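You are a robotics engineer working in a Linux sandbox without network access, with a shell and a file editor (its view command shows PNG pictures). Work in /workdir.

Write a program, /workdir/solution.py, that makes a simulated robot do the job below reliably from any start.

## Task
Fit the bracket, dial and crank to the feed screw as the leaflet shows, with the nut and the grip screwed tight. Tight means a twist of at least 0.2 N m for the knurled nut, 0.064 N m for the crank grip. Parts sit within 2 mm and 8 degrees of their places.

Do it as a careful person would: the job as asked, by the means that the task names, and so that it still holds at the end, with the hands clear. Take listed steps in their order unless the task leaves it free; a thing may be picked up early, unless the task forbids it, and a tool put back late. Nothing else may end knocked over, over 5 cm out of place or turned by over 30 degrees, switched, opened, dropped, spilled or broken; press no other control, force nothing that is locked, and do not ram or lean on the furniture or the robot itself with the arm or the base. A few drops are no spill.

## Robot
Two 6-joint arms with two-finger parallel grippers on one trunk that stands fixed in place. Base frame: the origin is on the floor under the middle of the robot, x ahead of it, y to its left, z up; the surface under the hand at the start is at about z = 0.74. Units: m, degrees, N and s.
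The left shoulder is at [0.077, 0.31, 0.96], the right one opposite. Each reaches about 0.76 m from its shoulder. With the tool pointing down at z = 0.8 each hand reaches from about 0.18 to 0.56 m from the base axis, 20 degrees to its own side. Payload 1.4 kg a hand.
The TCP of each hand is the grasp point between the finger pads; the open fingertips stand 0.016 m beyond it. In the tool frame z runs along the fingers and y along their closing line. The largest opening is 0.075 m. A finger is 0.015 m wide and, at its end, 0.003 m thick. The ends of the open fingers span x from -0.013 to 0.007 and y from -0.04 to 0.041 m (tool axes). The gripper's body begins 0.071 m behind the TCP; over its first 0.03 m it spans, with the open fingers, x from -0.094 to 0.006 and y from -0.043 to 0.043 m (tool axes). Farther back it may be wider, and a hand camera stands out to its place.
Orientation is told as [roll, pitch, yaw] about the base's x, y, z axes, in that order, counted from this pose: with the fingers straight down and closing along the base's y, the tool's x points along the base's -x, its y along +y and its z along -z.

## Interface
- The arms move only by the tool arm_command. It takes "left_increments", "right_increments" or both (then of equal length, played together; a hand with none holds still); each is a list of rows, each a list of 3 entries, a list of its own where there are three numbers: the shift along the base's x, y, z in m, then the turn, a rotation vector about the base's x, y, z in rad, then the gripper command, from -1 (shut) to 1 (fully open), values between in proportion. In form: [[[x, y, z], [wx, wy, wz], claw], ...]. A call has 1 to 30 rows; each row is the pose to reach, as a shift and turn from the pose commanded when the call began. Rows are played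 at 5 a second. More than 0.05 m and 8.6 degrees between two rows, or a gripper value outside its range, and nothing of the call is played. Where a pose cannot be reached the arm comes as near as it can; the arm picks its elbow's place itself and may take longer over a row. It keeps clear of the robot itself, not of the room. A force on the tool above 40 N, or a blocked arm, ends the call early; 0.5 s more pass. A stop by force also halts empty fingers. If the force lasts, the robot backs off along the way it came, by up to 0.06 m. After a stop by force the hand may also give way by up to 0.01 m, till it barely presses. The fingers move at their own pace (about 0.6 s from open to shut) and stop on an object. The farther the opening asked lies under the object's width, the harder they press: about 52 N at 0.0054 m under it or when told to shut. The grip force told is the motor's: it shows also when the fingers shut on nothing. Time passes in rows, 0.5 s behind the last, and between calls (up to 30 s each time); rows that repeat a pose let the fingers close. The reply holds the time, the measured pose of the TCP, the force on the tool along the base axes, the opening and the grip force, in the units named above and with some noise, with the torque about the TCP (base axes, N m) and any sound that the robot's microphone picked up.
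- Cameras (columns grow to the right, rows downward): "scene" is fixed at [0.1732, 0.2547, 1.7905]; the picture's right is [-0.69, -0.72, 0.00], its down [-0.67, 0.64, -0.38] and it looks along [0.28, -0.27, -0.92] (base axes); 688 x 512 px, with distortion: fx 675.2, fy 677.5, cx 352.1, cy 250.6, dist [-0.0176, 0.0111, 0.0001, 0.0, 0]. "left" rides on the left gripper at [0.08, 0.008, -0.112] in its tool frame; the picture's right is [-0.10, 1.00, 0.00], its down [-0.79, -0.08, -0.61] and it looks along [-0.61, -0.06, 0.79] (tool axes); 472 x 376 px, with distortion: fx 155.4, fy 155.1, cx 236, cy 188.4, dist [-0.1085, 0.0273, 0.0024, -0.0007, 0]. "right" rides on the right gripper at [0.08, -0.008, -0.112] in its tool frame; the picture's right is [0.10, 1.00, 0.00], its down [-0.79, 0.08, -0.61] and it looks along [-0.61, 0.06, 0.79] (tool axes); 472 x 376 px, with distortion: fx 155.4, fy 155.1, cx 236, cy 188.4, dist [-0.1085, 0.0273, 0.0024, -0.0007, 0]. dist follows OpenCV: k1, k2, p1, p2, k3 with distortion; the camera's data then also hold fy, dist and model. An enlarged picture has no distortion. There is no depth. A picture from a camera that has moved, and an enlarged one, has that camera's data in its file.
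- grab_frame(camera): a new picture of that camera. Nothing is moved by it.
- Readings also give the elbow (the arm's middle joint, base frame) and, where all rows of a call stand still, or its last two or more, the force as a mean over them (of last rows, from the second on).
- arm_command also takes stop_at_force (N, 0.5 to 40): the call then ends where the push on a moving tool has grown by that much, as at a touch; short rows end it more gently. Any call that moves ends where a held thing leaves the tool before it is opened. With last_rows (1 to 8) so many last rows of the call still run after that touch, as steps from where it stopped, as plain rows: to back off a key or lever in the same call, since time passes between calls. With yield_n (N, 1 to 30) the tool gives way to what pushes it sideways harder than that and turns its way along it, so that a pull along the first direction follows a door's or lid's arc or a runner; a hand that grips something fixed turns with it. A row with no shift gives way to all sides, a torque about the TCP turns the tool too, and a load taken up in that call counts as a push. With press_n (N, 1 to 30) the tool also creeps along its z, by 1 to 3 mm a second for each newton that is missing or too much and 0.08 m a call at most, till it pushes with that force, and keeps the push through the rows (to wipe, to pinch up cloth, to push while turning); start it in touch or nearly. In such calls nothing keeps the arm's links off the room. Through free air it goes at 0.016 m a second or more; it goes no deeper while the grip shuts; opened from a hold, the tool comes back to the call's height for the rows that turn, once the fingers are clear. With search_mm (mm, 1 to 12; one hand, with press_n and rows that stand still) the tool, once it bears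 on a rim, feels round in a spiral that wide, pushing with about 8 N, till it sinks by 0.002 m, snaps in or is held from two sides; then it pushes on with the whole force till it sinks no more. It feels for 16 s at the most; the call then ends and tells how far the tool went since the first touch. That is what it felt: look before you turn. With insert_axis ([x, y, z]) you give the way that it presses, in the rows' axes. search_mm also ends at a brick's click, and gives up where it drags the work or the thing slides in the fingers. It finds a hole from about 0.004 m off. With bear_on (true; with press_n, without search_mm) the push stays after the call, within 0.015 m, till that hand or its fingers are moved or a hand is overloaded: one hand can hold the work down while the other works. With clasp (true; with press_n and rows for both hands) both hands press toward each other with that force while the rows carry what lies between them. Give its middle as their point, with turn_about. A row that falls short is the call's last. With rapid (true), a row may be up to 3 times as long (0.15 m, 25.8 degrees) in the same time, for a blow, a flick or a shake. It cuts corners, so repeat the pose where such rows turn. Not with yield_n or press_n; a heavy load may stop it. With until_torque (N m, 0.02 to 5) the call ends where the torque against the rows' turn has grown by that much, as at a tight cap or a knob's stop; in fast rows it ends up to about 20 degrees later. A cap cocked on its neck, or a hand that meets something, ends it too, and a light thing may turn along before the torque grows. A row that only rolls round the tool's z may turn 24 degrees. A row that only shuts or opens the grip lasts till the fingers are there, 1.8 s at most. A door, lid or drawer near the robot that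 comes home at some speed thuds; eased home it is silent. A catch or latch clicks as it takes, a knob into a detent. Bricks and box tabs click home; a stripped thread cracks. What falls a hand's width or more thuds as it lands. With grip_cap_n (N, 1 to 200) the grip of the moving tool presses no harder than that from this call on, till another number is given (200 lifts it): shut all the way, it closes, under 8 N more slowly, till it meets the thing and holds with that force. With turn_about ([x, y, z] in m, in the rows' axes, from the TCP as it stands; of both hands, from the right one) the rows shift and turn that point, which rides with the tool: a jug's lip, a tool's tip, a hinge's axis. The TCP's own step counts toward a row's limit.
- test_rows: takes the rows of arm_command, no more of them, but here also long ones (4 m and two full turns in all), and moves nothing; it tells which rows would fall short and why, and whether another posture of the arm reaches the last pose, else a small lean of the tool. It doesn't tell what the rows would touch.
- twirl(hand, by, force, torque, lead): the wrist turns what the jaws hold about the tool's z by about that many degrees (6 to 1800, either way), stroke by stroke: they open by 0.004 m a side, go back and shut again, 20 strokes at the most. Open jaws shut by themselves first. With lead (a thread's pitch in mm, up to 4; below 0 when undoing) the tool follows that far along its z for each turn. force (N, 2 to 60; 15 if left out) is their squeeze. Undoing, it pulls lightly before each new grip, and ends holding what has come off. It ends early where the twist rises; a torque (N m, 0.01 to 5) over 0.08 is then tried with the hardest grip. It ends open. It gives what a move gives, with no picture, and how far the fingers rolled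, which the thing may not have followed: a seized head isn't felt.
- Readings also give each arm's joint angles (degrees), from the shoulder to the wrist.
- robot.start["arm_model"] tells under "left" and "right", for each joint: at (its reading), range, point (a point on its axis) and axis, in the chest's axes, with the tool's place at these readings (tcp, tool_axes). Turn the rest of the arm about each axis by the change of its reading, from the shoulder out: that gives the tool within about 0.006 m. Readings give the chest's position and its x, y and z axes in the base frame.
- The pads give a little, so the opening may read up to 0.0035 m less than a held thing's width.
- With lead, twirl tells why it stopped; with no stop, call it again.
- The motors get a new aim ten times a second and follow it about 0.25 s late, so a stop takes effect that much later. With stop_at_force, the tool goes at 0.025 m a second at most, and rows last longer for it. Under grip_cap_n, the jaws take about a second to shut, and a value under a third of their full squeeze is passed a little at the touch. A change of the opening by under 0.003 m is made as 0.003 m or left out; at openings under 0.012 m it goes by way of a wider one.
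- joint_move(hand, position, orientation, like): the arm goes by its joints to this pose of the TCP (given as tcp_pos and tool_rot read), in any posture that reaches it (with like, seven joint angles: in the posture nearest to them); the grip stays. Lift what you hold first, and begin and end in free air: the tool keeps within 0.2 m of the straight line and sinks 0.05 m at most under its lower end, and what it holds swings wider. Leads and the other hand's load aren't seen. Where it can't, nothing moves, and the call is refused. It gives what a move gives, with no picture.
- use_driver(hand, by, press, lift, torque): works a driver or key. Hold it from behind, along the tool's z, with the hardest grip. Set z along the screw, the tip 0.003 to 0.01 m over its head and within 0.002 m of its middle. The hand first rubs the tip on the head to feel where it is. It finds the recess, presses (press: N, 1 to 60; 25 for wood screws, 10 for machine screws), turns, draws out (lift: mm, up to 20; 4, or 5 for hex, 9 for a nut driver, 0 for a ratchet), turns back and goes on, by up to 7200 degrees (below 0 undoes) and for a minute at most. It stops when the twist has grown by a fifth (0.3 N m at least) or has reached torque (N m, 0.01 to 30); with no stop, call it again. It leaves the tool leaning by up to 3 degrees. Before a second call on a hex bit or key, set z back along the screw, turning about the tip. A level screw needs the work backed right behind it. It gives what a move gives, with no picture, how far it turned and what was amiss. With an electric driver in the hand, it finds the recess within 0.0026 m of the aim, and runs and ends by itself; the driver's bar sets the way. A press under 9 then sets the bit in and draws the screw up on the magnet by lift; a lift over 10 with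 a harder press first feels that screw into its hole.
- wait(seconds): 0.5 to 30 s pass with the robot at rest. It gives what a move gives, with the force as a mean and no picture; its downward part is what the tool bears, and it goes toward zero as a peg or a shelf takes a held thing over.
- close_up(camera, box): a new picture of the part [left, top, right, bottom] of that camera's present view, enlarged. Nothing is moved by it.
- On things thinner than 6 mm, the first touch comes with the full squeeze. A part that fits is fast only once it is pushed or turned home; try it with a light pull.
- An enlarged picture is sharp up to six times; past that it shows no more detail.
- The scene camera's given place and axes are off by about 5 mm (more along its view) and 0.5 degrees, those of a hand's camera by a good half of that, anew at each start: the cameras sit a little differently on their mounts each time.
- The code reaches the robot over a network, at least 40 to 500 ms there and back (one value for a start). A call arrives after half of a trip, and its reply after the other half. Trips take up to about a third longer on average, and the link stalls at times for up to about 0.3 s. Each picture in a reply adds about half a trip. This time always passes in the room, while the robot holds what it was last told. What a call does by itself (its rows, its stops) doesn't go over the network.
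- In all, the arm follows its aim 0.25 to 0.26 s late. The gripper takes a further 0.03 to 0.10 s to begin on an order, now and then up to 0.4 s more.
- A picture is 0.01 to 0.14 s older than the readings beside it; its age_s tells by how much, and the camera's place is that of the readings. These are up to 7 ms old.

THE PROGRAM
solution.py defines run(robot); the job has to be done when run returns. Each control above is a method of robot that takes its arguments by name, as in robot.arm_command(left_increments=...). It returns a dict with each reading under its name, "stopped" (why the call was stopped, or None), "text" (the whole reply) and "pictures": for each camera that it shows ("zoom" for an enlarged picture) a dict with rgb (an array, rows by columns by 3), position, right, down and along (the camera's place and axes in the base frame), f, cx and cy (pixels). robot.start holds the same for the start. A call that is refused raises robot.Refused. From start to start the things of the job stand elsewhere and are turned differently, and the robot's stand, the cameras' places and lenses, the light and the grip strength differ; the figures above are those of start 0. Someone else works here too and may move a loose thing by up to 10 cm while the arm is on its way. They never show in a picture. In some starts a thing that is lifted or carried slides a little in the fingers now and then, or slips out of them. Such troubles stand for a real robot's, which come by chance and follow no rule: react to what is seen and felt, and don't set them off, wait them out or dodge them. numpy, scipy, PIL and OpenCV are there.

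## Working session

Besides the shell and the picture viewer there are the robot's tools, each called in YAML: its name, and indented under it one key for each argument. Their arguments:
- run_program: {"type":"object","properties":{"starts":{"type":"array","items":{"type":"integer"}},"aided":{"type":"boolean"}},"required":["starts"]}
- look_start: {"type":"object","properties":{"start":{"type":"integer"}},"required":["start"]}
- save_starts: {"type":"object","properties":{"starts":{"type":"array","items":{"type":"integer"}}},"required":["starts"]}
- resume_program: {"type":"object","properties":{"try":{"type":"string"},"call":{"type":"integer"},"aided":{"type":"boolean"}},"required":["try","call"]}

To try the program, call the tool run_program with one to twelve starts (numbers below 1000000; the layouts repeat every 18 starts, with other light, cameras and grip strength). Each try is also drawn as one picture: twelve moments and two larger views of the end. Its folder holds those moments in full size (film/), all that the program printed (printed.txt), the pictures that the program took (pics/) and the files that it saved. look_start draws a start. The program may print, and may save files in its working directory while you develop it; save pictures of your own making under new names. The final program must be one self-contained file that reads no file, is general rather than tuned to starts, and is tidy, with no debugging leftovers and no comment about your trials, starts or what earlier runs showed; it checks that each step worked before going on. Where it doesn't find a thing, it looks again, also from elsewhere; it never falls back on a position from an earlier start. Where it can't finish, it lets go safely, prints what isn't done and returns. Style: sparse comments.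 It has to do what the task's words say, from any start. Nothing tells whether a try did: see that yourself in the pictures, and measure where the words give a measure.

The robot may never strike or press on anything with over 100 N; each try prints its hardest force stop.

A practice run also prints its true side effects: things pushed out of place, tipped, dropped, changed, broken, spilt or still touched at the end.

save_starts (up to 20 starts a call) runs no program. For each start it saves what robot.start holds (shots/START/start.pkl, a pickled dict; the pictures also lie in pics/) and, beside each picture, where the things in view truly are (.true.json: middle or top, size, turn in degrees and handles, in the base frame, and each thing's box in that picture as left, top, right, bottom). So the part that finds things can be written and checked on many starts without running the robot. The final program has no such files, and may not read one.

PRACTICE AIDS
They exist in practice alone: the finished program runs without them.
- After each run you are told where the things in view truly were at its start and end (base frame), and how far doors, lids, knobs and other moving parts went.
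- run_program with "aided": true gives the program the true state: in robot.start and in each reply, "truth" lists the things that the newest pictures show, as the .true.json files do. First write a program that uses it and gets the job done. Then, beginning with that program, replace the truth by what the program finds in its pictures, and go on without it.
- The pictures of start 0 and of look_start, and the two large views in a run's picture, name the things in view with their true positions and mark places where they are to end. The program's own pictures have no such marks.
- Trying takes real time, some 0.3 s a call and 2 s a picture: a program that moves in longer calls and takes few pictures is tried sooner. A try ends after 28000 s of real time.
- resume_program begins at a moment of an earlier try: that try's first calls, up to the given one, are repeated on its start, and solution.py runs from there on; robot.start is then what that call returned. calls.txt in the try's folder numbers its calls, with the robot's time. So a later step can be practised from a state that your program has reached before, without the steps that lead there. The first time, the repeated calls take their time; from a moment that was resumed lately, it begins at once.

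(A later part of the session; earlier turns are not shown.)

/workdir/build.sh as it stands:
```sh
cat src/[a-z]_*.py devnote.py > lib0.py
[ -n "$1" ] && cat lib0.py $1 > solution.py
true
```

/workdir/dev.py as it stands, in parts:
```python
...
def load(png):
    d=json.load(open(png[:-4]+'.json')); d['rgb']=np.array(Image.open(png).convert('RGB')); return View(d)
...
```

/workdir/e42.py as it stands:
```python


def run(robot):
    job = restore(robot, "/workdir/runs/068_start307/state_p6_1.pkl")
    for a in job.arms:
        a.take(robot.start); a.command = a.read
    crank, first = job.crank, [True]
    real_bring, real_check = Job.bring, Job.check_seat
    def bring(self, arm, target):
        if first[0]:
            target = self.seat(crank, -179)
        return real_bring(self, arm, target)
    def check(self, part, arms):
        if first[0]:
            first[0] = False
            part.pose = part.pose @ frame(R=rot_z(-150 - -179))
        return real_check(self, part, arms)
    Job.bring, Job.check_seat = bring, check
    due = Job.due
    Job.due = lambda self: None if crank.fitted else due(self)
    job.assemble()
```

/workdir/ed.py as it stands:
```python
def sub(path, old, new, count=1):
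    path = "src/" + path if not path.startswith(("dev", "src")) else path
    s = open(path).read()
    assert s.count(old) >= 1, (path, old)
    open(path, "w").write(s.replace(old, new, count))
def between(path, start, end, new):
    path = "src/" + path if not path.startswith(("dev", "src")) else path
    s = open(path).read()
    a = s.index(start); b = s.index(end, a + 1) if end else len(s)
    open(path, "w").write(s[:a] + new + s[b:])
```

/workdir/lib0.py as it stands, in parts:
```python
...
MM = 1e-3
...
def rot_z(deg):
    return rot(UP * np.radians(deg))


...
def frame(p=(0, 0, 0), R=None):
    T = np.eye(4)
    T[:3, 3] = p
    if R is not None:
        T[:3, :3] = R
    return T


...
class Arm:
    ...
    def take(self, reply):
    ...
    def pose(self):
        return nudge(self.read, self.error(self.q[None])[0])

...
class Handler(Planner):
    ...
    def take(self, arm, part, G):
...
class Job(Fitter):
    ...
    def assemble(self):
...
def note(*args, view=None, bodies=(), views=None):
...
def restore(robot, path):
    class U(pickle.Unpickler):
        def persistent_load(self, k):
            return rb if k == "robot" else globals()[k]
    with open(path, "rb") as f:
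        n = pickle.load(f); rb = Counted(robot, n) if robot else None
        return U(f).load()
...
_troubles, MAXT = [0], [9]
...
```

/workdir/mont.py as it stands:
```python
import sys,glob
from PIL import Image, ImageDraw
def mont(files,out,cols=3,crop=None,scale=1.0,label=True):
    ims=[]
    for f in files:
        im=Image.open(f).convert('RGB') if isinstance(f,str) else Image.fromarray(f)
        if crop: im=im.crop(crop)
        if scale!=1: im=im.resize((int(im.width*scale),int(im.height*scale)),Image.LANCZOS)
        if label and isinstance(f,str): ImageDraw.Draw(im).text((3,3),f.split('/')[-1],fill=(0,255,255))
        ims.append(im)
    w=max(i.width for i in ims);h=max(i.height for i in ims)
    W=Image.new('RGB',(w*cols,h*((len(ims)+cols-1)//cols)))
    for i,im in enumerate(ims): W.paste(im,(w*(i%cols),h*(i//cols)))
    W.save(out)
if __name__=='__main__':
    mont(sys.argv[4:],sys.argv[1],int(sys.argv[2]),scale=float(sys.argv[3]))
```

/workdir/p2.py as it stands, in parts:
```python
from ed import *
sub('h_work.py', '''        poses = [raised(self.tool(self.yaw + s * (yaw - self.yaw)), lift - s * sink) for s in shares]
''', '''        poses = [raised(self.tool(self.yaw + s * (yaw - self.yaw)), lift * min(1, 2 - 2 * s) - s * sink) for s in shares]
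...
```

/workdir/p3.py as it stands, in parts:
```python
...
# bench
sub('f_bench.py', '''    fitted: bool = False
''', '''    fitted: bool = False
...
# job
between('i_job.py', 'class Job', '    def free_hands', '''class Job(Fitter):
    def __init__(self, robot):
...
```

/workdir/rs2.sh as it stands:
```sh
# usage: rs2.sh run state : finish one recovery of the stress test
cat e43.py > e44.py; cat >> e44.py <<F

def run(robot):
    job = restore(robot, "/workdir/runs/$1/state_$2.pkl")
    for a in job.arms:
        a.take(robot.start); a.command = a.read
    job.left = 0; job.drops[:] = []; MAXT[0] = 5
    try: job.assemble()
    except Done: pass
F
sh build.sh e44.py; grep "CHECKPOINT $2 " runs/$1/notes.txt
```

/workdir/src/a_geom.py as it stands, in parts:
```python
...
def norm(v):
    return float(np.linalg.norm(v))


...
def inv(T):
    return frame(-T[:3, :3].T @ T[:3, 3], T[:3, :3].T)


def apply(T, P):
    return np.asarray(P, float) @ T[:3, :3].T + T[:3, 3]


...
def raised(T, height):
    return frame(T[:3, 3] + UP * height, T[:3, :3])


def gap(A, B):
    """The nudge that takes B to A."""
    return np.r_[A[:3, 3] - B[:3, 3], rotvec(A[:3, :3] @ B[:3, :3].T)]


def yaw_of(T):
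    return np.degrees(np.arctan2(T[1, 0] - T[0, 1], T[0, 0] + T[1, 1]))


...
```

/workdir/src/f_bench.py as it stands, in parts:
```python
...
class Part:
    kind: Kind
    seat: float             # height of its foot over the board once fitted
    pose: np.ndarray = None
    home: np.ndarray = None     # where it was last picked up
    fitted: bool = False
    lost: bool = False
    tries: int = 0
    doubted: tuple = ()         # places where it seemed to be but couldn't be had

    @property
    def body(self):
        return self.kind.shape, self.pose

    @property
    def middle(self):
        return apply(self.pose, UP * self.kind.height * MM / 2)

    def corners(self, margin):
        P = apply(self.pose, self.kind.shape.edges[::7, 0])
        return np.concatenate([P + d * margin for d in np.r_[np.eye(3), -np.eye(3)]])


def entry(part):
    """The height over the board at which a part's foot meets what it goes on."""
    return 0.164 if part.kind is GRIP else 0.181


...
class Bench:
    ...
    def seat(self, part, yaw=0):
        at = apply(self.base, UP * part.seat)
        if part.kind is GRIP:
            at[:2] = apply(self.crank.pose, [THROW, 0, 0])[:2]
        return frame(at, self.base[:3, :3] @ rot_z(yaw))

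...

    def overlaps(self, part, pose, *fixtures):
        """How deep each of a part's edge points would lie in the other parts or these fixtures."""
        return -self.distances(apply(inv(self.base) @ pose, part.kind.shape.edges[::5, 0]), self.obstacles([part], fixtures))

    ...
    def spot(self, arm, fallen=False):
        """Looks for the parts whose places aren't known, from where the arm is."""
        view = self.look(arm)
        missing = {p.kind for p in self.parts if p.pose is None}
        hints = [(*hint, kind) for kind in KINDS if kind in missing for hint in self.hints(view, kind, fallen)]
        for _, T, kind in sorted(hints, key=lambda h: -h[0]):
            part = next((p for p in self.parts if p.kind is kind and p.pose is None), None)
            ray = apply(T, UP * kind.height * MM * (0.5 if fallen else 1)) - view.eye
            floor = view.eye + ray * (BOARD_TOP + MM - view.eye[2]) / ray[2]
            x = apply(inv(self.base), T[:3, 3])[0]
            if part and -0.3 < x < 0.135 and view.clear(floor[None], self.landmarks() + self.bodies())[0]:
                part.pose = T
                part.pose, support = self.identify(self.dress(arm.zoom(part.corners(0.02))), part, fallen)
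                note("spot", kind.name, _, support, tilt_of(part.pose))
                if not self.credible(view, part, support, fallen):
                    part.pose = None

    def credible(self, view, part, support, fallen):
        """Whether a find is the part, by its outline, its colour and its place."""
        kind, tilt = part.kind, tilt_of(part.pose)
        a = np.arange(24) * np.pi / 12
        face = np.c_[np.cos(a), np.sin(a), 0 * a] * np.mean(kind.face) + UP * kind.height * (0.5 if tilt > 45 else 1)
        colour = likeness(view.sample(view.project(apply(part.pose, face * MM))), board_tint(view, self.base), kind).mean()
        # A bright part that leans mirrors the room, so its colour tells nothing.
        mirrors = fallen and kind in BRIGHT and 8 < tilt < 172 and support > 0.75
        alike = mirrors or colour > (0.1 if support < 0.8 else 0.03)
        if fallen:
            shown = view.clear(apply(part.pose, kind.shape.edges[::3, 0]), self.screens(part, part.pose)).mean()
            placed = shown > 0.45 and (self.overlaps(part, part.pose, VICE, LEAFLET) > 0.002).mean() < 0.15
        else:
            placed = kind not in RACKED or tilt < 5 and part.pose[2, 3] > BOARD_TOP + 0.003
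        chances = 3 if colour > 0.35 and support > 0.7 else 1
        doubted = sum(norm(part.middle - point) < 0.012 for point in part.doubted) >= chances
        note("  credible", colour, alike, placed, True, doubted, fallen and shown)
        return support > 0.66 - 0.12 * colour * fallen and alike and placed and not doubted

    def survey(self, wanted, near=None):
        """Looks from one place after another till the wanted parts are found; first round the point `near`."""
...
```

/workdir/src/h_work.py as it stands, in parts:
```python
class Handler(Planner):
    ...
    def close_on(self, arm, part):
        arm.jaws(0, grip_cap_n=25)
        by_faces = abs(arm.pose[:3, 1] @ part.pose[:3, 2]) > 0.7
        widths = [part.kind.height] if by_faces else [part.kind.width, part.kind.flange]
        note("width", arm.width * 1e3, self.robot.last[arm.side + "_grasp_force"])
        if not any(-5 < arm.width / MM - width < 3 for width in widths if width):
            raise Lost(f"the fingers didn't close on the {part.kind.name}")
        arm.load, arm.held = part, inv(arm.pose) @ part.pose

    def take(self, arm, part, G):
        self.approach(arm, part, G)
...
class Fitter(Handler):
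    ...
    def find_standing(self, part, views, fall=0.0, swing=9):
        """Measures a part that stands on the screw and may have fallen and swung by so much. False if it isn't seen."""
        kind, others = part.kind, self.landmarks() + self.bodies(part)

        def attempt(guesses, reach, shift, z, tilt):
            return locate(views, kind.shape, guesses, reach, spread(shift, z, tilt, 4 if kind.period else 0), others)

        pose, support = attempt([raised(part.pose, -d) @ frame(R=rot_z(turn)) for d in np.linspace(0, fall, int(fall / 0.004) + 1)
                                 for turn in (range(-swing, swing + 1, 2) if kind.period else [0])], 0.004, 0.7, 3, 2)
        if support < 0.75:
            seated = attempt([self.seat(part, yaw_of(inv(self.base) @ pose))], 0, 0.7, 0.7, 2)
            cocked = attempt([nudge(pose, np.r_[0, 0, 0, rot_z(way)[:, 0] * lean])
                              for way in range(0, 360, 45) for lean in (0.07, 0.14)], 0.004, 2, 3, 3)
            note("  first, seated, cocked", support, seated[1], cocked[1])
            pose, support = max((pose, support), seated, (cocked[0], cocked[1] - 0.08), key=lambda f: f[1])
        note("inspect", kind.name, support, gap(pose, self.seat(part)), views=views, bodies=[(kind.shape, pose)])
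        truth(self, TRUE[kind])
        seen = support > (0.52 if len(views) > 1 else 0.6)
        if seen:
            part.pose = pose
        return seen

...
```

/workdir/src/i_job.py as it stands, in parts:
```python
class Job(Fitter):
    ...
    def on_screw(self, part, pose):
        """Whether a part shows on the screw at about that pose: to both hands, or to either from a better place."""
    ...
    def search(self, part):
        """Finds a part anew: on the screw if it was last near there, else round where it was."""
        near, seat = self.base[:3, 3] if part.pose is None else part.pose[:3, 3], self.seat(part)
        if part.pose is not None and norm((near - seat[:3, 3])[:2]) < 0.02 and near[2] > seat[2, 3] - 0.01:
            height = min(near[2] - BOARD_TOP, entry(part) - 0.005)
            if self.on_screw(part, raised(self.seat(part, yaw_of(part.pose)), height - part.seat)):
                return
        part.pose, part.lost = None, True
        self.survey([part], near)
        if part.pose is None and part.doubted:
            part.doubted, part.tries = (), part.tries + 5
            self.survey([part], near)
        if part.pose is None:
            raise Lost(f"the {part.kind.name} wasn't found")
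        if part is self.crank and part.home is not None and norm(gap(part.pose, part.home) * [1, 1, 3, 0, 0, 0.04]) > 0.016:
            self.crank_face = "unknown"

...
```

```bash
cd /workdir && awk '/yaw 9.000/{f=1} f' runs/070_start307/notes.txt | grep -v "travel\|look\|glide" | cut -c1-140 | head -32; grep -B3 -m1 "yaw 9.000" runs/070_start307/notes.txt | cut -c1-140
cat > e45.py <<'F'


def run(robot):
    job = restore(robot, "/workdir/runs/RUN/state_p6_2.pkl")
    for a in job.arms:
        a.take(robot.start); a.command = a.read
    crank, first = job.crank, [True]
    real_yaws, real_check = Job.yaws, Job.check_seat
    def check(self, part, arms):
        if first[0]:
            first[0] = False
            part.pose = part.pose @ frame(R=rot_z(-150 - YAW))
        return real_check(self, part, arms)
    Job.yaws, Job.check_seat = lambda s, p, G: np.array([YAW]) if first[0] else real_yaws(s, p, G), check
    due = Job.due
    Job.due = lambda self: None if crank.fitted else due(self)
    MAXT[0] = 3
    job.assemble()
F
sed 's/RUN/068_start307/; s/YAW/-179/g' e45.py > e42.py; sh build.sh e42.py
```

```text
3s    TRUE crank arm [-129.0 -32.0 6.0] foot/top [0.0 12.0] tilt 0 yaw 9.000
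4s measure crank 0 (0.303) [162.2 251.9 -15.0] 0.003 -0.655 #15
4s measure crank 90 (0.684) [113.8 212.7 -3.5] 89.4 85.0 #16
4s spot crank 0.495 0.684 89.4
4s   credible 0.357 True True True False 0.842
4s TROUBLE Lost no hand can take the crank where it lies
4s    TRUE crank arm [-129.0 -32.0 6.0] foot/top [0.0 12.0] tilt 0 yaw 9.000
4s CHECKPOINT p6_5 call 393 t 451.1
6s measure crank 0 (0.015 0.097) [101.3 -156.1 0.0] 0.002 -179.4 #18
6s measure crank 90 (0.312) [89.3 -143.8 11.5] 90.1 82.9 #19
6s spot crank 0.214 0.312 90.1
6s   credible 0.062 False True True False 0.813
7s measure crank 0 (0.223) [160.1 265.1 -15.0] 0.001 2.009 #21
7s measure crank 90 (0.583) [153.1 281.0 -3.4] 91.7 12.5 #22
7s spot crank 0.485 0.583 91.7
7s   credible 0.749 True True True False 0.778
7s PLAN crank ferry left 1.782 pitch 91.2 15.7
7s measure crank 90 (0.515) [157.3 278.0 -3.5] 90.5 7.428 #24
7s TROUBLE Lost the crank isn't where it was
7s    TRUE crank arm [-129.0 -32.0 6.0] foot/top [0.0 12.0] tilt 0 yaw 9.000
7s CHECKPOINT p6_6 call 403 t 466.4
10s measure crank 0 (0.168) [176.9 95.0 -15.0] 0.002 -0.257 #27
10s measure crank 90 (0.392) [127.4 105.1 -3.5] 89.9 86.1 #28
10s spot crank 0.467 0.392 89.9
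10s   credible 0.368 True True True False 1.000
10s measure crank 0 (0.070) [183.4 19.2 -15.0] 0.001 0.066 #29
10s measure crank 90 (0.307) [136.0 27.6 -3.5] 90.0 86.0 #30
10s spot crank 0.458 0.307 90.0
10s   credible 0.414 True True True False 1.000
10s measure crank 0 (0.477) [-115.6 -30.4 -0.0] 0.009 -177.9 #31
11s measure crank 90 (0.394) [-116.1 -30.1 11.5] 89.9 -177.5 #32
11s spot crank 0.431 0.477 0.009
3s   glide 0.017 [-0.4 0.6 0.1 0.1 -1.0 0.8] [5.8 0.1 -0.9] [-0.4 0.0 1.6] 131
3s set down [0.2 -0.3 0.6 0.0 1.0 -0.8]
3s measure crank 0 (0.874) [-141.4 -36.4 -0.1] 0.031 9.030 #13
3s    TRUE crank arm [-129.0 -32.0 6.0] foot/top [0.0 12.0] tilt 0 yaw 9.000
```

resume_program:
  try: "068_start307"
  call: 382
  aided: true

```text
start 307: the program ran to its end; ended at 522 s after 71 calls; force stops 0; side effects: none; picture: runs/071_start307/film.png
truly, at the start (base frame, m): thrust race middle [0.365, 0.225, 0.766], turned -90.0 degrees; thrust race middle [0.365, 0.285, 0.766], turned -90.0 degrees; screw bracket middle [0.513, 0.219, 0.765], turned 124.0 degrees; dial hub middle [0.477, 0.41, 0.768], turned 99.0 degrees; graduated dial middle [0.399, 0.424, 0.764], turned -19.0 degrees; fibre washer middle [0.365, 0.005, 0.764], turned -90.0 degrees; crank arm middle [0.48, -0.048, 0.768], turned -90.0 degrees; black washer middle [0.365, -0.06, 0.764], turned -90.0 degrees; knurled nut middle [0.269, -0.056, 0.747], turned 57.0 degrees; crank grip middle [0.48, -0.155, 0.788], turned -90.0 degrees; feed screw middle [0.48, 0.115, 0.845], turned -90.0 degrees; feed screw board middle [0.445, 0.115, 0.758], turned -90.0 degrees
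truly, at the end (base frame, m): thrust race middle [0.48, 0.115, 0.851], turned -118.0 degrees; thrust race middle [0.48, 0.115, 0.876], turned -129.0 degrees; screw bracket middle [0.48, 0.114, 0.866], turned 90.0 degrees; dial hub middle [0.479, 0.115, 0.894], turned 40.0 degrees; graduated dial middle [0.479, 0.115, 0.894], turned -78.0 degrees; fibre washer middle [0.48, 0.115, 0.905], turned -90.0 degrees; crank arm middle [0.479, 0.101, 0.913], turned -90.0 degrees; black washer middle [0.365, -0.06, 0.764], turned -90.0 degrees; knurled nut middle [0.269, -0.056, 0.747], turned 57.0 degrees; crank grip middle [0.48, -0.155, 0.788], turned -90.0 degrees; feed screw middle [0.48, 0.115, 0.845], turned -90.0 degrees; feed screw board middle [0.445, 0.115, 0.758], turned -90.0 degrees; leaflet middle [0.725, 0.187, 0.873], turned -85.0 degrees
```

```bash
cd /workdir && grep "PLAN\|TROUBLE\|inspect\|TRUE\|STOPPED\|BLOCKED" runs/071_start307/notes.txt | cut -c1-140
```

```text
1s PLAN crank  left 11.5 pitch 45.0 29.2
2s    TRUE crank arm [-14.0 0.0 167.0] foot/top [160.0 174.0] tilt 2 yaw -180.0
2s    TRUE crank arm [-14.0 0.0 168.0] foot/top [161.0 174.0] tilt 2 yaw -180.0
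2s    TRUE crank arm [-14.0 0.0 169.0] foot/top [162.0 176.0] tilt 2 yaw -180.0
4s inspect crank 0.471 [-0.2 -1.4 1.4 0.5 -0.5 -154.7] #11 #12
4s    TRUE crank arm [-14.0 0.0 158.0] foot/top [149.0 167.0] tilt 4 yaw -179.0
14s inspect crank 0.709 [0.3 -0.2 1.2 6.6 -1.2 -179.5] #13 #14
14s    TRUE crank arm [-14.0 0.0 158.0] foot/top [149.0 167.0] tilt 4 yaw -179.0
14s inspect crank 0.771 [0.4 0.1 1.2 6.7 -0.6 -179.2] #15 #16
14s    TRUE crank arm [-14.0 0.0 158.0] foot/top [149.0 167.0] tilt 4 yaw -179.0
14s PLAN crank  right 10.3 pitch 45.0 0.921
16s    TRUE crank arm [-1.0 -14.0 170.0] foot/top [164.0 176.0] tilt 1 yaw -91.0
16s    TRUE crank arm [-1.0 -14.0 170.0] foot/top [164.0 177.0] tilt 1 yaw -91.0
16s    TRUE crank arm [-1.0 -14.0 159.0] foot/top [152.0 165.0] tilt 0 yaw -91.0
16s inspect crank 0.863 [-0.3 0.1 0.2 2.0 0.3 -90.4] #28 #29
16s    TRUE crank arm [-1.0 -14.0 158.0] foot/top [151.0 165.0] tilt 2 yaw -90.0
```

```bash
cd /workdir && awk '/#31/{f=1} f' runs/070_start307/notes.txt | grep -v "glide" | cut -c1-140 | head -32; grep -n "#14\|#17\|#20\|#26" runs/070_start307/notes.txt | head -4; cd runs/070_start307/dbg && python /workdir/mont.py /workdir/m.png 3 0.6 014.jpg 017.jpg 020.jpg 026.jpg 031.jpg 022.jpg; sed -n 1,106p /workdir/src/e_scan.py
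```

```text
10s measure crank 0 (0.477) [-115.6 -30.4 -0.0] 0.009 -177.9 #31
11s measure crank 90 (0.394) [-116.1 -30.1 11.5] 89.9 -177.5 #32
11s spot crank 0.431 0.477 0.009
11s   credible 0.847 True True True False 0.542
11s measure crank 0 (0.412) [168.2 37.3 -15.0] 0.007 98.4 #33
11s measure crank 90 (0.291) [131.6 57.0 -3.5] 89.9 85.8 #34
11s spot crank 0.223 0.412 0.007
11s   credible 0.634 True True True False 1.000
11s measure crank 0 (0.364) [164.4 58.3 -15.0] 0.002 95.5 #35
11s measure crank 90 (0.511) [118.2 93.9 -3.5] 90.5 86.8 #36
11s spot crank 0.219 0.511 90.5
11s   credible 0.027 False True True False 0.995
11s measure crank 0 (0.395) [160.5 102.1 -15.0] 0.002 95.8 #37
11s measure crank 90 (0.377) [116.9 108.7 -3.5] 90.0 85.9 #38
11s spot crank 0.214 0.395 0.002
11s   credible 0.634 True True True False 1.000
11s travel left [461.2 278.2 905.0] [137.5 99.5 99.5]
11s look left 0.650 [-0.4 0.6 0.7 -0.1 -0.3 0.0] #39
13s measure crank 0 (0.237) [161.5 266.3 -15.0] 0.001 1.567 #40
13s measure crank 90 (0.607) [154.4 282.4 -3.4] 91.8 12.5 #41
13s spot crank 0.484 0.607 91.8
13s   credible 0.751 True True True True 0.793
13s measure crank 0 (0.432) [-145.9 -34.7 -0.0] 0.002 4.744 #42
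13s measure crank 90 (0.351) [-145.0 -21.1 11.5] 89.8 -2.444 #43
13s spot crank 0.464 0.432 0.002
13s   credible 0.811 True True True False 1.000
13s measure crank 0 (0.288) [-114.3 -31.3 -0.0] 0.001 -177.9 #44
13s measure crank 90 (0.308) [-114.1 -30.9 11.5] 89.9 -167.1 #45
13s spot crank 0.452 0.308 89.9
13s   credible 0.724 True True True False 1.000
13s measure crank 0 (0.757) [-141.5 -33.8 0.0] 0.003 9.031 #46
13s measure crank 90 (0.415) [-139.0 -20.1 11.5] 90.1 0.069 #47
64:3s look left 0.680 [-1.0 -1.2 -1.4 0.2 -0.2 -0.2] #14
73:4s look left 0.711 [-0.4 1.0 -1.7 -0.2 0.2 -0.2] #17
79:6s look left 0.656 [-0.6 1.2 -0.5 -0.1 -0.2 0.2] #20
94:9s look left 0.645 [-0.2 -0.6 -1.0 -0.3 -0.2 -0.4] #26


def tints(rgb):
    r, g, b = np.moveaxis(np.log(rgb + 8), -1, 0)
    return np.stack([r - g, b - g, g], -1)


def likeness(rgb, tint, kind):
    red, blue, light = tint + kind.colour
    wanted = tints(np.minimum(np.exp(light + np.array([red, 0, blue])) - 8, 255))
    return np.exp(-0.5 * (((tints(rgb) - wanted) / [0.1, 0.12, 0.3]) ** 2).sum(-1))


def flatten(view, base, xs, ys, z, bodies=()):
    """The picture laid on a level grid of the frame `base`, and where it shows that plane."""
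    P = apply(base, np.stack(np.broadcast_arrays(xs[None], ys[:, None], z), -1))
    coarse = P[::4, ::4]
    seen = view.clear(coarse.reshape(-1, 3), bodies).reshape(coarse.shape[:2])
    seen = cv2.resize(seen.astype(np.float32), P.shape[1::-1])
    return view.sample(view.project(P)), seen


def board_tint(view, base):
    """The board's colour in a picture; where it is overexposed, reckoned from the blue, which holds out longest."""
    img, seen = flatten(view, base, np.arange(-0.17, 0.1, 0.005), np.arange(-0.35, 0.35, 0.005), 0)
    if (seen > 0.9).sum() < 50:
        return None
    red, blue, light = np.median(tints(img[seen > 0.9]), axis=0)
    return np.array([red, blue, light] if red + light < np.log(258) else [0.13, -0.29, light + blue + 0.29])


def peaks(score, count, apart):
    score = score.copy()
    for _ in range(count):
        y, x = np.unravel_index(score.argmax(), score.shape)
        yield score[y, x], x, y
        cv2.circle(score, (int(x), int(y)), int(apart), -9.0, -1)


def scan(view, base, kind, count=4, tilt=0, step=1.25 * MM):
    """The likeliest places for a part on and round the board, as (score, pose). On its side, by colour alone."""
    x0, y0, _ = apply(inv(base), view.eye)
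    xs, ys = np.arange(x0 - 0.12, x0 + 0.42, step), np.arange(y0 - 0.3, y0 + 0.3, step)
    top = (kind.width / 2 if tilt else kind.height + 3) * MM
    img, seen = flatten(view, base, xs, ys, top)
    tint = board_tint(view, base)
    if tint is None:
        return []
    alike = likeness(img, tint, kind).astype(np.float32) * seen
    if tilt:
        score = cv2.GaussianBlur(alike, (0, 0), min(kind.height, kind.width) / 2 * MM / step)
        return [(s, base @ resting(kind, np.array([xs[x], ys[y], 0]), 0, tilt))
                for s, x, y in peaks(score, count, 25 * MM / step)]
    span = np.hypot(*np.mgrid[-20:21, -20:21]) * step / MM
    face = ((span >= kind.face[0]) & (span <= kind.face[1])).astype(np.float32)
    colour = cv2.filter2D(alike, -1, face / face.sum())
    field = edge_field(img, 0.7) * seen[..., None]
    P, tangent = kind.shape.contour(UP)
    upper = P[:, 2] > (kind.height - (7 if kind is GRIP else 1.2)) * MM
    turns = np.arange(0, 360, 6) if kind is CRANK else [0]
    edges = np.array([correlate(field, *stencil(P[upper] @ rot_z(turn)[:2].T / step + 0.5,
                                                np.cross(tangent[upper], UP) @ rot_z(turn)[:2].T),
                                np.zeros(2, int), np.array([len(xs), len(ys)]) - 1) for turn in turns])
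    score = (edges.max(0) + 0.1) * (colour + 0.15)
    return [(s, base @ frame([xs[x], ys[y], 3 * MM], rot_z(turns[edges[:, y, x].argmax()])))
            for s, x, y in peaks(score, count, 15 * MM / step)]


def blots(view, base, known, step=1.25 * MM):
    """The points of the board that something other than the known bodies hides, as (score, point)."""
    xs, ys = np.arange(-0.172, 0.103, step), np.arange(-0.357, 0.358, step)
    img, seen = flatten(view, base, xs, ys, MM, [(RACK, base), *known])
    around = cv2.medianBlur(img.clip(0, 255).astype(np.uint8), 81).astype(np.float32)
    odd = 1 - np.exp(-0.5 * (((tints(img) - tints(around)) / [0.1, 0.1, 0.3]) ** 2).sum(-1))
    score = cv2.GaussianBlur((odd * seen).astype(np.float32), (0, 0), 6 * MM / step)
    return [(s, apply(base, [xs[x], ys[y], MM])) for s, x, y in peaks(score, 3, 30 * MM / step) if s > 0.4]


def read_scale(view, pose):
    """The dial's pose with the right face up: its ticks, some 50 to the turn, run along the lower edge."""
    a = np.radians(bearing(apply(inv(pose), view.eye)) + np.arange(-60, 60, 0.4))

    def ticks(z):
        rim = np.c_[24.8 * np.cos(a), 24.8 * np.sin(a), 0 * a + z] * MM
        light = np.log(view.sample(view.project(apply(pose, rim))).mean(1) + 8)
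        return np.abs(np.exp(1j * np.outer([48, 49, 50], a)) @ ((light - light.mean()) * np.hanning(len(a)))).max()

    return pose @ overturned(DIAL) if ticks(15.8) > ticks(2.2) + 2.3 else pose


def read_boss(view, pose):
    """The nut's pose with the right face up: one face is smooth, the other has a boss."""
    eye = apply(inv(pose), view.eye)
    top = eye[2] > 9 * MM
    level = 15 if top else 3
    slant = (eye[2] - level * MM) / norm(eye) * (1 if top else -1)
    a, r = np.radians(bearing(eye) + np.arange(-70, 71, 4))[:, None], np.arange(5.7, 10.5, 0.3)
    face = np.stack(np.broadcast_arrays(r * np.cos(a), r * np.sin(a), level), -1) * MM
    light = np.log(view.sample(view.project(apply(pose, face))).mean(2) + 8)
    step = np.median(np.abs(light[:, 3:] - light[:, :-3]).max(1))
    note("boss", top, slant, step)
    wrong = slant > 0.25 and step > 0.13 if top else slant > 0.1 and step < 0.08
    return pose @ raised(overturned(NUT), 3 * MM) if wrong else pose


FACES = {DIAL: read_scale, NUT: read_boss}
```

View /workdir/m.png

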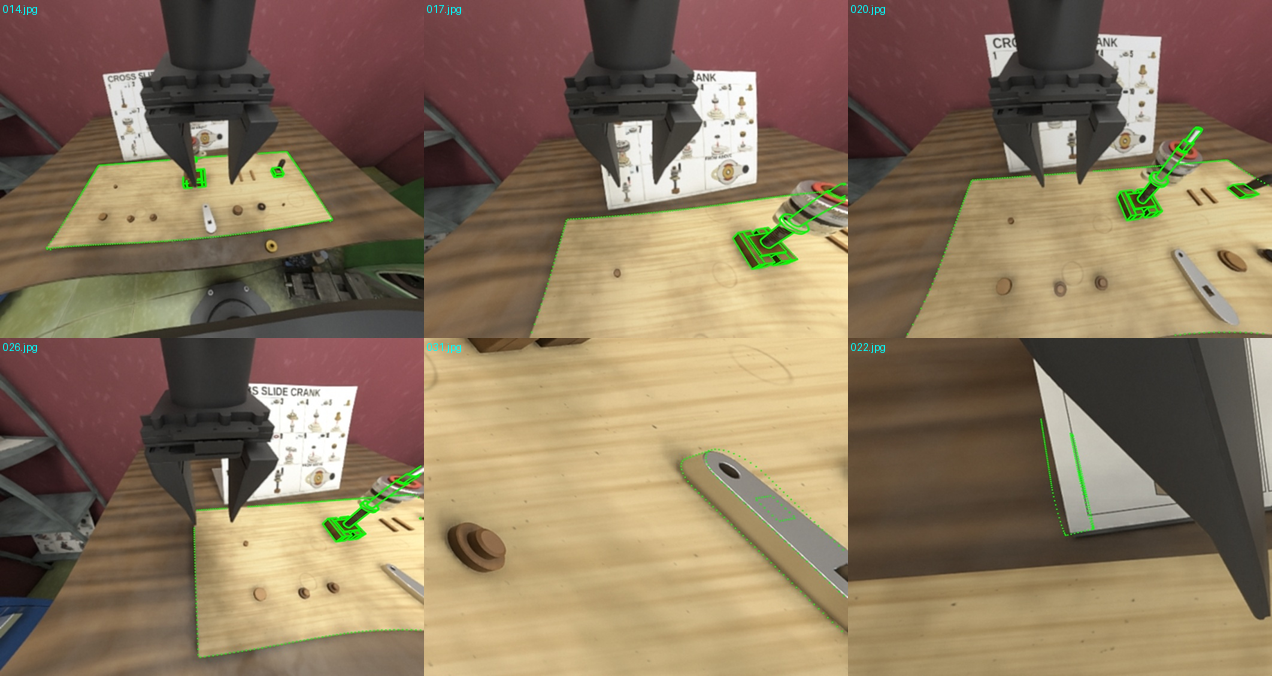

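```bash
cd /workdir && python - <<'E'
from ed import *
sub("f_bench.py","    fitted: bool = False\n","    last: np.ndarray = None     # the point where it was before it got lost\n    fitted: bool = False\n")
sub("f_bench.py",'''    def corners(self, margin):''','''    @property
    def doubts(self):
        return sum(norm(self.middle - point) < 0.012 for point in self.doubted)

    def corners(self, margin):''')
sub("f_bench.py",'''        doubted = sum(norm(part.middle - point) < 0.012 for point in part.doubted) >= chances
        note("  credible", colour, alike, placed, True, doubted, fallen and shown)
        return support > 0.66 - 0.12 * colour * fallen and alike and placed and not doubted
''','''        enough = 0.76 if self.by_leaflet(part.middle) else 0.66 - 0.12 * colour * fallen
        note("  credible", colour, alike, placed, True, part.doubts >= chances, fallen and shown)
        return support > enough and alike and placed and part.doubts < chances
''')
sub("f_bench.py",'''    def overlaps(self, part''','''    def by_leaflet(self, point):
        """Whether a point lies behind the board, where the leaflet's edges and drawings can pass for parts."""
        return apply(inv(self.base), point)[0] > 0.108

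    def overlaps(self, part''')
sub("f_bench.py","sorted(hints, key=lambda h: -h[0]):","sorted(hints, key=lambda h: (fallen and self.by_leaflet(h[1][:3, 3]), -h[0])):")
between("i_job.py","        near, seat = self.base","        if part.pose is None:\n            raise Lost",'''        if part.pose is not None and not part.doubts:
            part.last = part.pose[:3, 3]
        if part.pose is not None and norm((off := gap(part.pose, self.seat(part)))[:2]) < 0.02 and off[2] > -0.01:
            rise = min(off[2], entry(part) - 0.005 - part.seat)
            if self.on_screw(part, raised(self.seat(part, yaw_of(part.pose)), rise)):
                return
        part.pose, part.lost = None, True
        near = self.base[:3, 3] if part.last is None else part.last
        self.survey([part], near)
        if part.pose is None and part.doubted:
            part.doubted, part.tries = (), part.tries + 5
            self.survey([part], near)
''')
E
grep -n "^def gap" -A4 src/a_geom.py
python - <<'E'
import json,glob,collections
mx=collections.defaultdict(list)
SS={}
for ks,v in {(0,4):(.48,-.085),(1,):(.48,.115),(2,6,7,13):(.53,-.035),(3,11):(.53,-.085),(5,):(.58,.015),(8,17):(.48,.015),(9,):(.53,.115),(10,):(.58,-.085),(12,):(.48,-.035),(14,):(.48,.065),(15,):(.53,.015),(16,):(.53,.065)}.items():
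    for k in ks: SS[k]=v
out=set()
for f in glob.glob('/workdir/shots/*/pics/*.true.json'):
    s=int(f.split('/')[3])%18
    for t in json.load(open(f))['things']:
        x=t['centre'][0]-SS[s][0]
        if .06<x<.15 and 'leaf' not in t['name']: out.add((s,t['name'],round(x,3)))
print(sorted(out))
E
grep -h "spot" runs/06[458]_*/notes.txt | awk '{print $(NF-1), $3}' | awk '$1>0.66 && $1<0.77{c[$2]++} END{for(k in c) print k, c[k]}'
```

```text
75:def gap(A, B):
76-    """The nudge that takes B to A."""
77-    return np.r_[A[:3, 3] - B[:3, 3], rotvec(A[:3, :3] @ B[:3, :3].T)]
78-
79-
[(0, 'graduated dial', 0.061), (0, 'knurled nut', 0.076), (3, 'knurled nut', 0.097), (3, 'screw bracket', 0.066), (9, 'screw bracket', 0.07), (14, 'screw bracket', 0.079), (16, 'knurled nut', 0.065), (17, 'knurled nut', 0.094)]
dial 2
nut 3
thrust 2
hub 1
crank 2
bracket 40
black 8
grip 4
```

```bash
cd /workdir && grep "CHECKPOINT.* call 381 " runs/066_start103/notes.txt; st=$(grep "CHECKPOINT.* call 381 " runs/066_start103/notes.txt | awk '{print $3}' | head -1); sh rs2.sh 066_start103 $st
```

```text
30s CHECKPOINT d9_p6_2 call 381 t 568.8
30s CHECKPOINT d9_p6_2 call 381 t 568.8
```

resume_program:
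  try: "066_start103"
  call: 381
  aided: true

```text
start 103: the program crashed; ended at 792 s after 123 calls; force stops 0; side effects: crank arm is still touched; crank dial was dropped, not set down; crank arm was dropped, not set down; crank hub was dropped, not set down; crank nut was dropped, not set down; picture: runs/072_start103/film.png
truly, at the start (base frame, m): thrust race middle [0.415, 0.075, 0.766], turned -90.0 degrees; thrust race middle [0.415, 0.135, 0.766], turned -90.0 degrees; screw bracket middle [0.561, 0.115, 0.765], turned 139.0 degrees; dial hub middle [0.586, 0.272, 0.768], turned -50.0 degrees; graduated dial middle [0.455, 0.283, 0.764], turned 78.0 degrees; fibre washer middle [0.415, -0.145, 0.764], turned -90.0 degrees; crank arm middle [0.53, -0.199, 0.768], turned -90.0 degrees; black washer middle [0.415, -0.21, 0.764], turned -90.0 degrees; knurled nut middle [0.461, -0.367, 0.763], turned -1.0 degrees; crank grip middle [0.53, -0.305, 0.788], turned -90.0 degrees; feed screw middle [0.53, -0.035, 0.845], turned -90.0 degrees; feed screw board middle [0.495, -0.035, 0.758], turned -90.0 degrees
truly, at the end (base frame, m): thrust race middle [0.415, 0.075, 0.766], turned -90.0 degrees; thrust race middle [0.415, 0.135, 0.766], turned -90.0 degrees; screw bracket middle [0.561, 0.115, 0.765], turned 139.0 degrees; dial hub middle [0.585, 0.272, 0.768], turned -79.0 degrees; graduated dial middle [0.565, -0.349, 0.764], turned 94.0 degrees; fibre washer middle [0.415, -0.145, 0.764], turned -90.0 degrees; crank arm middle [0.433, 0.014, 0.792], turned -106.0 degrees; black washer middle [0.457, -0.214, 0.757], turned -103.0 degrees; knurled nut middle [0.463, -0.366, 0.763], turned 64.0 degrees; crank grip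 middle [0.53, -0.305, 0.788], turned -90.0 degrees; feed screw board middle [0.495, -0.035, 0.758], turned -90.0 degrees; feed screw middle [0.53, -0.035, 0.845], turned -90.0 degrees; leaflet middle [0.78, -0.134, 0.873], turned -87.0 degrees
too many troubles
```

```bash
cd /workdir && grep "PLAN\|TROUBLE\|inspect\|TRUE\|STOPPED\|BLOCKED\|spot\|HANDOVER\|width\|held" runs/072_start103/notes.txt | cut -c1-140 | head -50
```

```text
3s inspect crank 0.355 [0.1 -0.9 3.5 -0.1 -0.0 -28.9] #3 #4
3s    TRUE crank arm [-99.0 44.0 11.0] foot/top [-4.0 26.0] tilt 90 yaw -103.0
23s inspect crank 0.375 [0.1 -0.8 3.1 -0.1 -0.6 -28.7] #5 #6
23s    TRUE crank arm [-99.0 44.0 11.0] foot/top [-4.0 26.0] tilt 90 yaw -103.0
24s inspect crank 0.231 [0.3 0.0 13.3 0.3 -0.1 -39.2] #8
24s    TRUE crank arm [-99.0 44.0 11.0] foot/top [-4.0 26.0] tilt 90 yaw -103.0
29s inspect crank 0.462 [-1.9 0.1 15.0 8.3 6.4 -156.4] #9
29s    TRUE crank arm [-99.0 44.0 11.0] foot/top [-4.0 26.0] tilt 90 yaw -103.0
30s inspect crank 0.414 [-3.1 0.2 15.5 -0.1 -0.2 -32.7] #11
30s    TRUE crank arm [-99.0 44.0 11.0] foot/top [-4.0 26.0] tilt 90 yaw -103.0
35s inspect crank 0.559 [-1.5 -0.1 16.8 -0.7 0.5 -174.3] #12
35s    TRUE crank arm [-99.0 44.0 11.0] foot/top [-4.0 26.0] tilt 90 yaw -103.0
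36s spot crank 0.421 0.434 90.1
36s spot crank 0.408 0.519 89.6
37s spot crank 0.376 0.233 111.9
39s spot crank 0.423 0.722 89.9
39s PLAN crank  left 7.327 pitch 89.9 -102.9
39s held 0.949 [-0.3 -0.1 0.0 0.1 -0.1 0.0] at [-91.3 55.2 11.7] 90.0 #25
39s width 11.8 22.5
39s TROUBLE Lost the crank has left the fingers
39s    TRUE crank arm [-97.0 44.0 38.0] foot/top [23.0 53.0] tilt 91 yaw -103.0
41s spot crank 0.438 0.828 90.4
41s PLAN crank  left 7.234 pitch 90.3 -103.5
41s held 0.915 [-0.3 -0.8 0.1 0.4 -0.1 -0.1] at [-89.9 54.4 12.2] 90.2 #31
41s width 11.8 21.1
41s TROUBLE Lost the crank has left the fingers
41s    TRUE crank arm [-96.0 43.0 39.0] foot/top [24.0 54.0] tilt 91 yaw -103.0
42s spot crank 0.434 0.868 90.2
42s PLAN crank  left 7.246 pitch 90.2 -103.5
43s held 0.968 [-0.8 -1.1 0.4 0.5 -0.1 -0.1] at [-90.0 53.6 12.1] 90.2 #37
43s width 11.8 22.8
43s STOPPED 453 stopped in row 7 (left hand): the held thing left the tool; the commanded pose is now the measured one
43s TROUBLE Lost the crank has left the fingers
43s    TRUE crank arm [-94.0 45.0 11.0] foot/top [-4.0 26.0] tilt 90 yaw -106.0
44s spot crank 0.424 0.859 90.2
44s PLAN crank  left 8.734 pitch 90.2 -106.5
44s held 0.937 [-0.6 -0.1 0.1 -0.1 0.1 -0.1] at [-85.4 56.6 12.1] 90.4 #43
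44s width 11.8 22.5
44s TROUBLE Lost the crank has left the fingers
44s    TRUE crank arm [-96.0 47.0 40.0] foot/top [25.0 55.0] tilt 90 yaw -106.0
46s spot crank 0.438 0.855 90.4
46s PLAN crank  left 8.718 pitch 90.3 -106.7
46s held 0.974 [-1.2 -1.0 0.5 0.3 -0.1 -0.0] at [-88.2 57.0 12.4] 90.1 #49
46s width 11.8 22.3
46s TROUBLE Lost the crank has left the fingers
46s    TRUE crank arm [-97.0 48.0 41.0] foot/top [26.0 56.0] tilt 91 yaw -106.0
47s spot crank 0.429 0.903 90.3
47s PLAN crank  left 8.319 pitch 90.2 -106.6
48s held 0.914 [-0.8 -0.7 0.1 0.3 -0.1 -0.1] at [-88.6 57.9 12.0] 90.4 #55
48s width 11.8 22.7
```

```bash
cd /workdir && sed -n 134,216p src/d_arm.py; grep -n "^RACE\|^DIAL\|^FIBRE\|^WASHER" -A2 src/c_parts.py | cut -c1-200
```

```text
    def play(self, reads, hold=0, first=None, **options):
        """Commands these readings in turn. first: an opening that the fingers take before the hand moves."""
        reads = [*reads, *reads[-1:] * hold]
        if first is not None:
            self.claw = float(np.clip(2 * first / 0.075 - 1, -1, 1))
            reads.insert(0, self.command)
        for i in range(0, len(reads), 30):
            steps = [gap(T, self.command) for T in reads[i:i + 30]]
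            rows = [[d[:3].tolist(), d[3:].tolist(), self.claw] for d in steps]
            reply = self.take(self.robot.arm_command(**{self.side + "_increments": rows}, **options))
            stopped = reply["stopped"] or next((str(v) for k, v in reply.items() if "out of reach" in k), None)
            self.command = reads[i:i + 30][-1]
            if stopped or hold > 1 and i + 30 >= len(reads) and norm(gap(self.command, self.read)[:3]) > 0.009:
                self.command = self.read
            self.check_load()
            if stopped:
                return stopped
        return None

    def steer(self, want, rise=0.0):
        """One short move to a reading, by `rise` and by a share of the miss, keeping the present lag.

        While the shoulder and wrist stick, the elbow moves alone and overshoots: the more, the straighter it is."""
        point = self.held[:3, 3] if self.load else np.zeros(3)
        sent, now, goal = (apply(T, point) for T in (self.command, self.read, want))
        gain = np.clip((np.degrees(self.q[2]) - STRAIGHT_ELBOW) / 90, 0.15, 0.6)
        miss, side = goal - now - UP * rise, unit(np.cross(UP, now - self.chain.root))
        step = UP * rise + gain * miss + (0.7 - gain) * side * (miss @ side)
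        lag = np.clip(sent + step - goal, -0.009, 0.009)
        return self.play([nudge(want, np.r_[lag, 0, 0, 0])], hold=1 if gain > 0.45 else 3)

    def trim(self, pose):
        """Steers to within a few millimetres of a pose close by."""
        want = self.readings([pose])[0]
        for _ in range(4):
            if norm(gap(want, self.read)[:3]) > 2.2 * MM:
                self.steer(want)

    def swing(self, poses, **options):
        """Turns the hand through poses round a point, paced by the fastest joint, with each aimed ahead by its lag."""
        q = self.chain.solve(self.readings(poses))[0]
        turns = [norm(gap(b, a)[3:]) for a, b in zip(poses, poses[1:])]
        ends = np.r_[0, np.cumsum(np.maximum(np.abs(np.diff(q, axis=0)).max(1), turns))]
        stops = eased(ends[-1] / np.radians(5.5)) * ends[-1]
        q = np.transpose([np.interp(np.r_[0, stops], ends, joint) for joint in q.T])
        steps = np.diff(q, axis=0)
        ahead = self.FRICTION * np.tanh(steps / 0.005) + self.DELAY * np.r_[steps[1:], steps[:1] * 0]
        return self.play(list(self.chain.forward(q[1:] + ahead)[0]), **options)

    def check_load(self):
        part = self.load
        if part:
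            part.pose = self.pose @ self.held
            if self.width < 0.7 * part.kind.width * MM:
                self.load = None
                raise Lost(f"the {part.kind.name} has left the fingers")

    def follow(self, poses, speed=0.03, turn=0.11, **options):
        """Goes through the poses, easing in and out."""
        path = [self.command, *self.readings(poses)]
        steps = [gap(b, a) for a, b in zip(path, path[1:])]
        shifts, turns = np.linalg.norm(np.reshape(steps, (-1, 2, 3)), axis=2).T
        ends = np.cumsum(np.maximum(shifts / speed, turns / turn) + 1e-6)
        reads = []
        for s in eased(ends[-1]) * ends[-1]:
            i = min(np.searchsorted(ends, s), len(steps) - 1)
            begin = ends[i - 1] if i else 0
            reads.append(nudge(path[i], steps[i] * (s - begin) / (ends[i] - begin)))
        return self.play(reads, **options)

    def jaws(self, opening, **options):
        if self.play([self.command], first=opening, **options):
            self.play([self.command], first=opening, **options)

    def picture(self, box=None):
        if box is None:
            view = View(self.robot.grab_frame(camera=self.side)["pictures"][self.side])
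        else:
            view = View(self.robot.close_up(camera=self.side, box=[int(b) for b in box])["pictures"]["zoom"])
        self.read = view.read @ inv(self.camera)
        view.T = self.pose @ self.mount
        return view

133:RACE = Kind("thrust race", washer(13, 9, 6.6, 0.5), 9, 26, 3, ((0, 13, 9),), (7, 12), (-0.08, 0.26, -0.07))
134-BRACKET = Kind("bracket", bracket(), 20, 44, 10.7, ((0, 23, 20), (27, 13, 8), (-27, 13, 8)), (15, 21), (-0.1, 0.13, 0.14), 180)
135-HUB = Kind("hub", Shape().lathe([(6.35, 0), (19, 0), (19, 3.1), (18.2, 3.9), (11, 3.9), (11, 25), (10, 26), (6.35, 26),
--
138:DIAL = Kind("dial", Shape().lathe([(11.5, 1), (12.4, 0), (24.1, 0), (25.1, 1), (25.1, 17), (24.1, 18), (11.6, 18), (11.6, 3)]),
139-            18, 50.4, 4, ((0, 25.2, 18),), (13, 24), (-0.08, 0.26, -0.07))
140:FIBRE = Kind("fibre washer", washer(17.1, 4, 11.5, 0.65), 4, 34.2, -1, ((0, 17, 4),), (12, 16.5), (0.48, 0.05, -0.52))
141-CRANK = Kind("crank", crank(), 12, 22, -2.5, ((-13, 12.3, 12), (6, 12, 12), (25, 11, 12), (44, 9, 12)), (6, 11),
142-             (-0.06, 0.26, -0.11), 360)
143:WASHER = Kind("black washer", washer(11, 4, 4.3, 0.7), 4, 22, -1.5, ((0, 11, 4),), (5, 10), (-0.04, 0.17, -0.9))
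144-NUT = Kind("nut", Shape(1.2).lathe([(4.2, 0), (6.9, 0), (6.9, 3), (12.2, 3), (13.3, 4.5), (13.3, 13.5), (12.2, 15), (4.7, 15),
145-                                    (4.7, 0)], hidden=(2,)), 15, 26, 4, ((0, 13.3, 15),), (5.5, 12), (0.08, -0.33, -0.33))
```

```bash
cd /workdir && grep -n "self.load\b.*=\|self.held\b.*=" src/d_arm.py | head -4; sed -n '/^class Arm/,/def take/p' src/d_arm.py
```

```text
31:        self.load = self.held = None    # the part between the fingers, and its pose in the tool's frame
188:                self.load = None
class Arm:
    """One arm. Poses are true ones: what the camera shows of the readings' error is learnt and taken out."""

    # How far each joint trails its aim: by friction, and by this share of its step in a row.
    FRICTION = np.radians([0.05, 0.3, 0.15, 0.65, 0.7, 0.5])
    DELAY = np.array([0, 0, 0, 0.5, 0.5, 0.5])

    def __init__(self, robot, side):
        self.robot, self.side = robot, side
        self.sign = 1 if side == "left" else -1
        self.chain = Chain(robot.start, side)
        self.fixes, self.weights = [], None
        self.claw = 1.0
        self.load = self.held = None    # the part between the fingers, and its pose in the tool's frame
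        self.take(robot.start)
        self.command = self.read
        self.lens = View(robot.start["pictures"][side])
        self.camera = self.mount = inv(self.read) @ self.lens.read

    def take(self, reply):
```

```bash
cd /workdir && python - <<'E'
from ed import *
sub("d_arm.py","        self.take(robot.start)\n        self.command","        self.span = 0.0                 # how wide that part is where it is held\n        self.take(robot.start)\n        self.command")
sub("d_arm.py","if self.width < 0.7 * part.kind.width * MM:","if self.width < 0.7 * self.span:")
sub("h_work.py","        arm.load, arm.held = part, inv(arm.pose) @ part.pose\n\n    def take","        arm.load, arm.held, arm.span = part, inv(arm.pose) @ part.pose, widths[0] * MM\n\n    def take")
sub("h_work.py","seen = support > (0.52 if len(views) > 1 else 0.6)","seen = support > (0.52 if len(views) > 1 else 0.6) + 0.06 * (swing > 45)")
E
grep -n "\.load\b[^=]*= " src/*.py | cut -c1-140; sh rs2.sh 066_start103 d9_p6_2
```

```text
src/d_arm.py:31:        self.load = self.held = None    # the part between the fingers, and its pose in the tool's frame
src/d_arm.py:189:                self.load = None
src/h_work.py:113:        arm.load, arm.held, arm.span = part, inv(arm.pose) @ part.pose, widths[0] * MM
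src/h_work.py:127:        kind, arm.load = arm.load.kind if arm.load else None, None
30s CHECKPOINT d9_p6_2 call 381 t 568.8
```

resume_program:
  try: "066_start103"
  call: 381
  aided: true

```text
start 103: the program ran to its end; ended at 768 s after 125 calls; force stops 0; side effects: crank dial was dropped, not set down; crank arm was dropped, not set down; crank hub was dropped, not set down; crank nut was dropped, not set down; picture: runs/073_start103/film.png
truly, at the start (base frame, m): thrust race middle [0.415, 0.075, 0.766], turned -90.0 degrees; thrust race middle [0.415, 0.135, 0.766], turned -90.0 degrees; screw bracket middle [0.561, 0.115, 0.765], turned 139.0 degrees; dial hub middle [0.586, 0.272, 0.768], turned -50.0 degrees; graduated dial middle [0.455, 0.283, 0.764], turned 78.0 degrees; fibre washer middle [0.415, -0.145, 0.764], turned -90.0 degrees; crank arm middle [0.53, -0.199, 0.768], turned -90.0 degrees; black washer middle [0.415, -0.21, 0.764], turned -90.0 degrees; knurled nut middle [0.461, -0.367, 0.763], turned -1.0 degrees; crank grip middle [0.53, -0.305, 0.788], turned -90.0 degrees; feed screw middle [0.53, -0.035, 0.845], turned -90.0 degrees; feed screw board middle [0.495, -0.035, 0.758], turned -90.0 degrees
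truly, at the end (base frame, m): thrust race middle [0.415, 0.075, 0.766], turned -90.0 degrees; thrust race middle [0.415, 0.135, 0.766], turned -90.0 degrees; screw bracket middle [0.561, 0.115, 0.765], turned 139.0 degrees; dial hub middle [0.585, 0.272, 0.768], turned -79.0 degrees; graduated dial middle [0.565, -0.349, 0.764], turned 94.0 degrees; fibre washer middle [0.415, -0.145, 0.764], turned -90.0 degrees; crank arm middle [0.398, 0.009, 0.761], turned 51.0 degrees; black washer middle [0.457, -0.214, 0.757], turned -103.0 degrees; knurled nut middle [0.463, -0.366, 0.763], turned 64.0 degrees; crank grip middle [0.53, -0.305, 0.788], turned -90.0 degrees; feed screw board middle [0.495, -0.035, 0.758], turned -90.0 degrees; feed screw middle [0.53, -0.035, 0.845], turned -90.0 degrees; leaflet middle [0.78, -0.134, 0.873], turned -87.0 degrees
```

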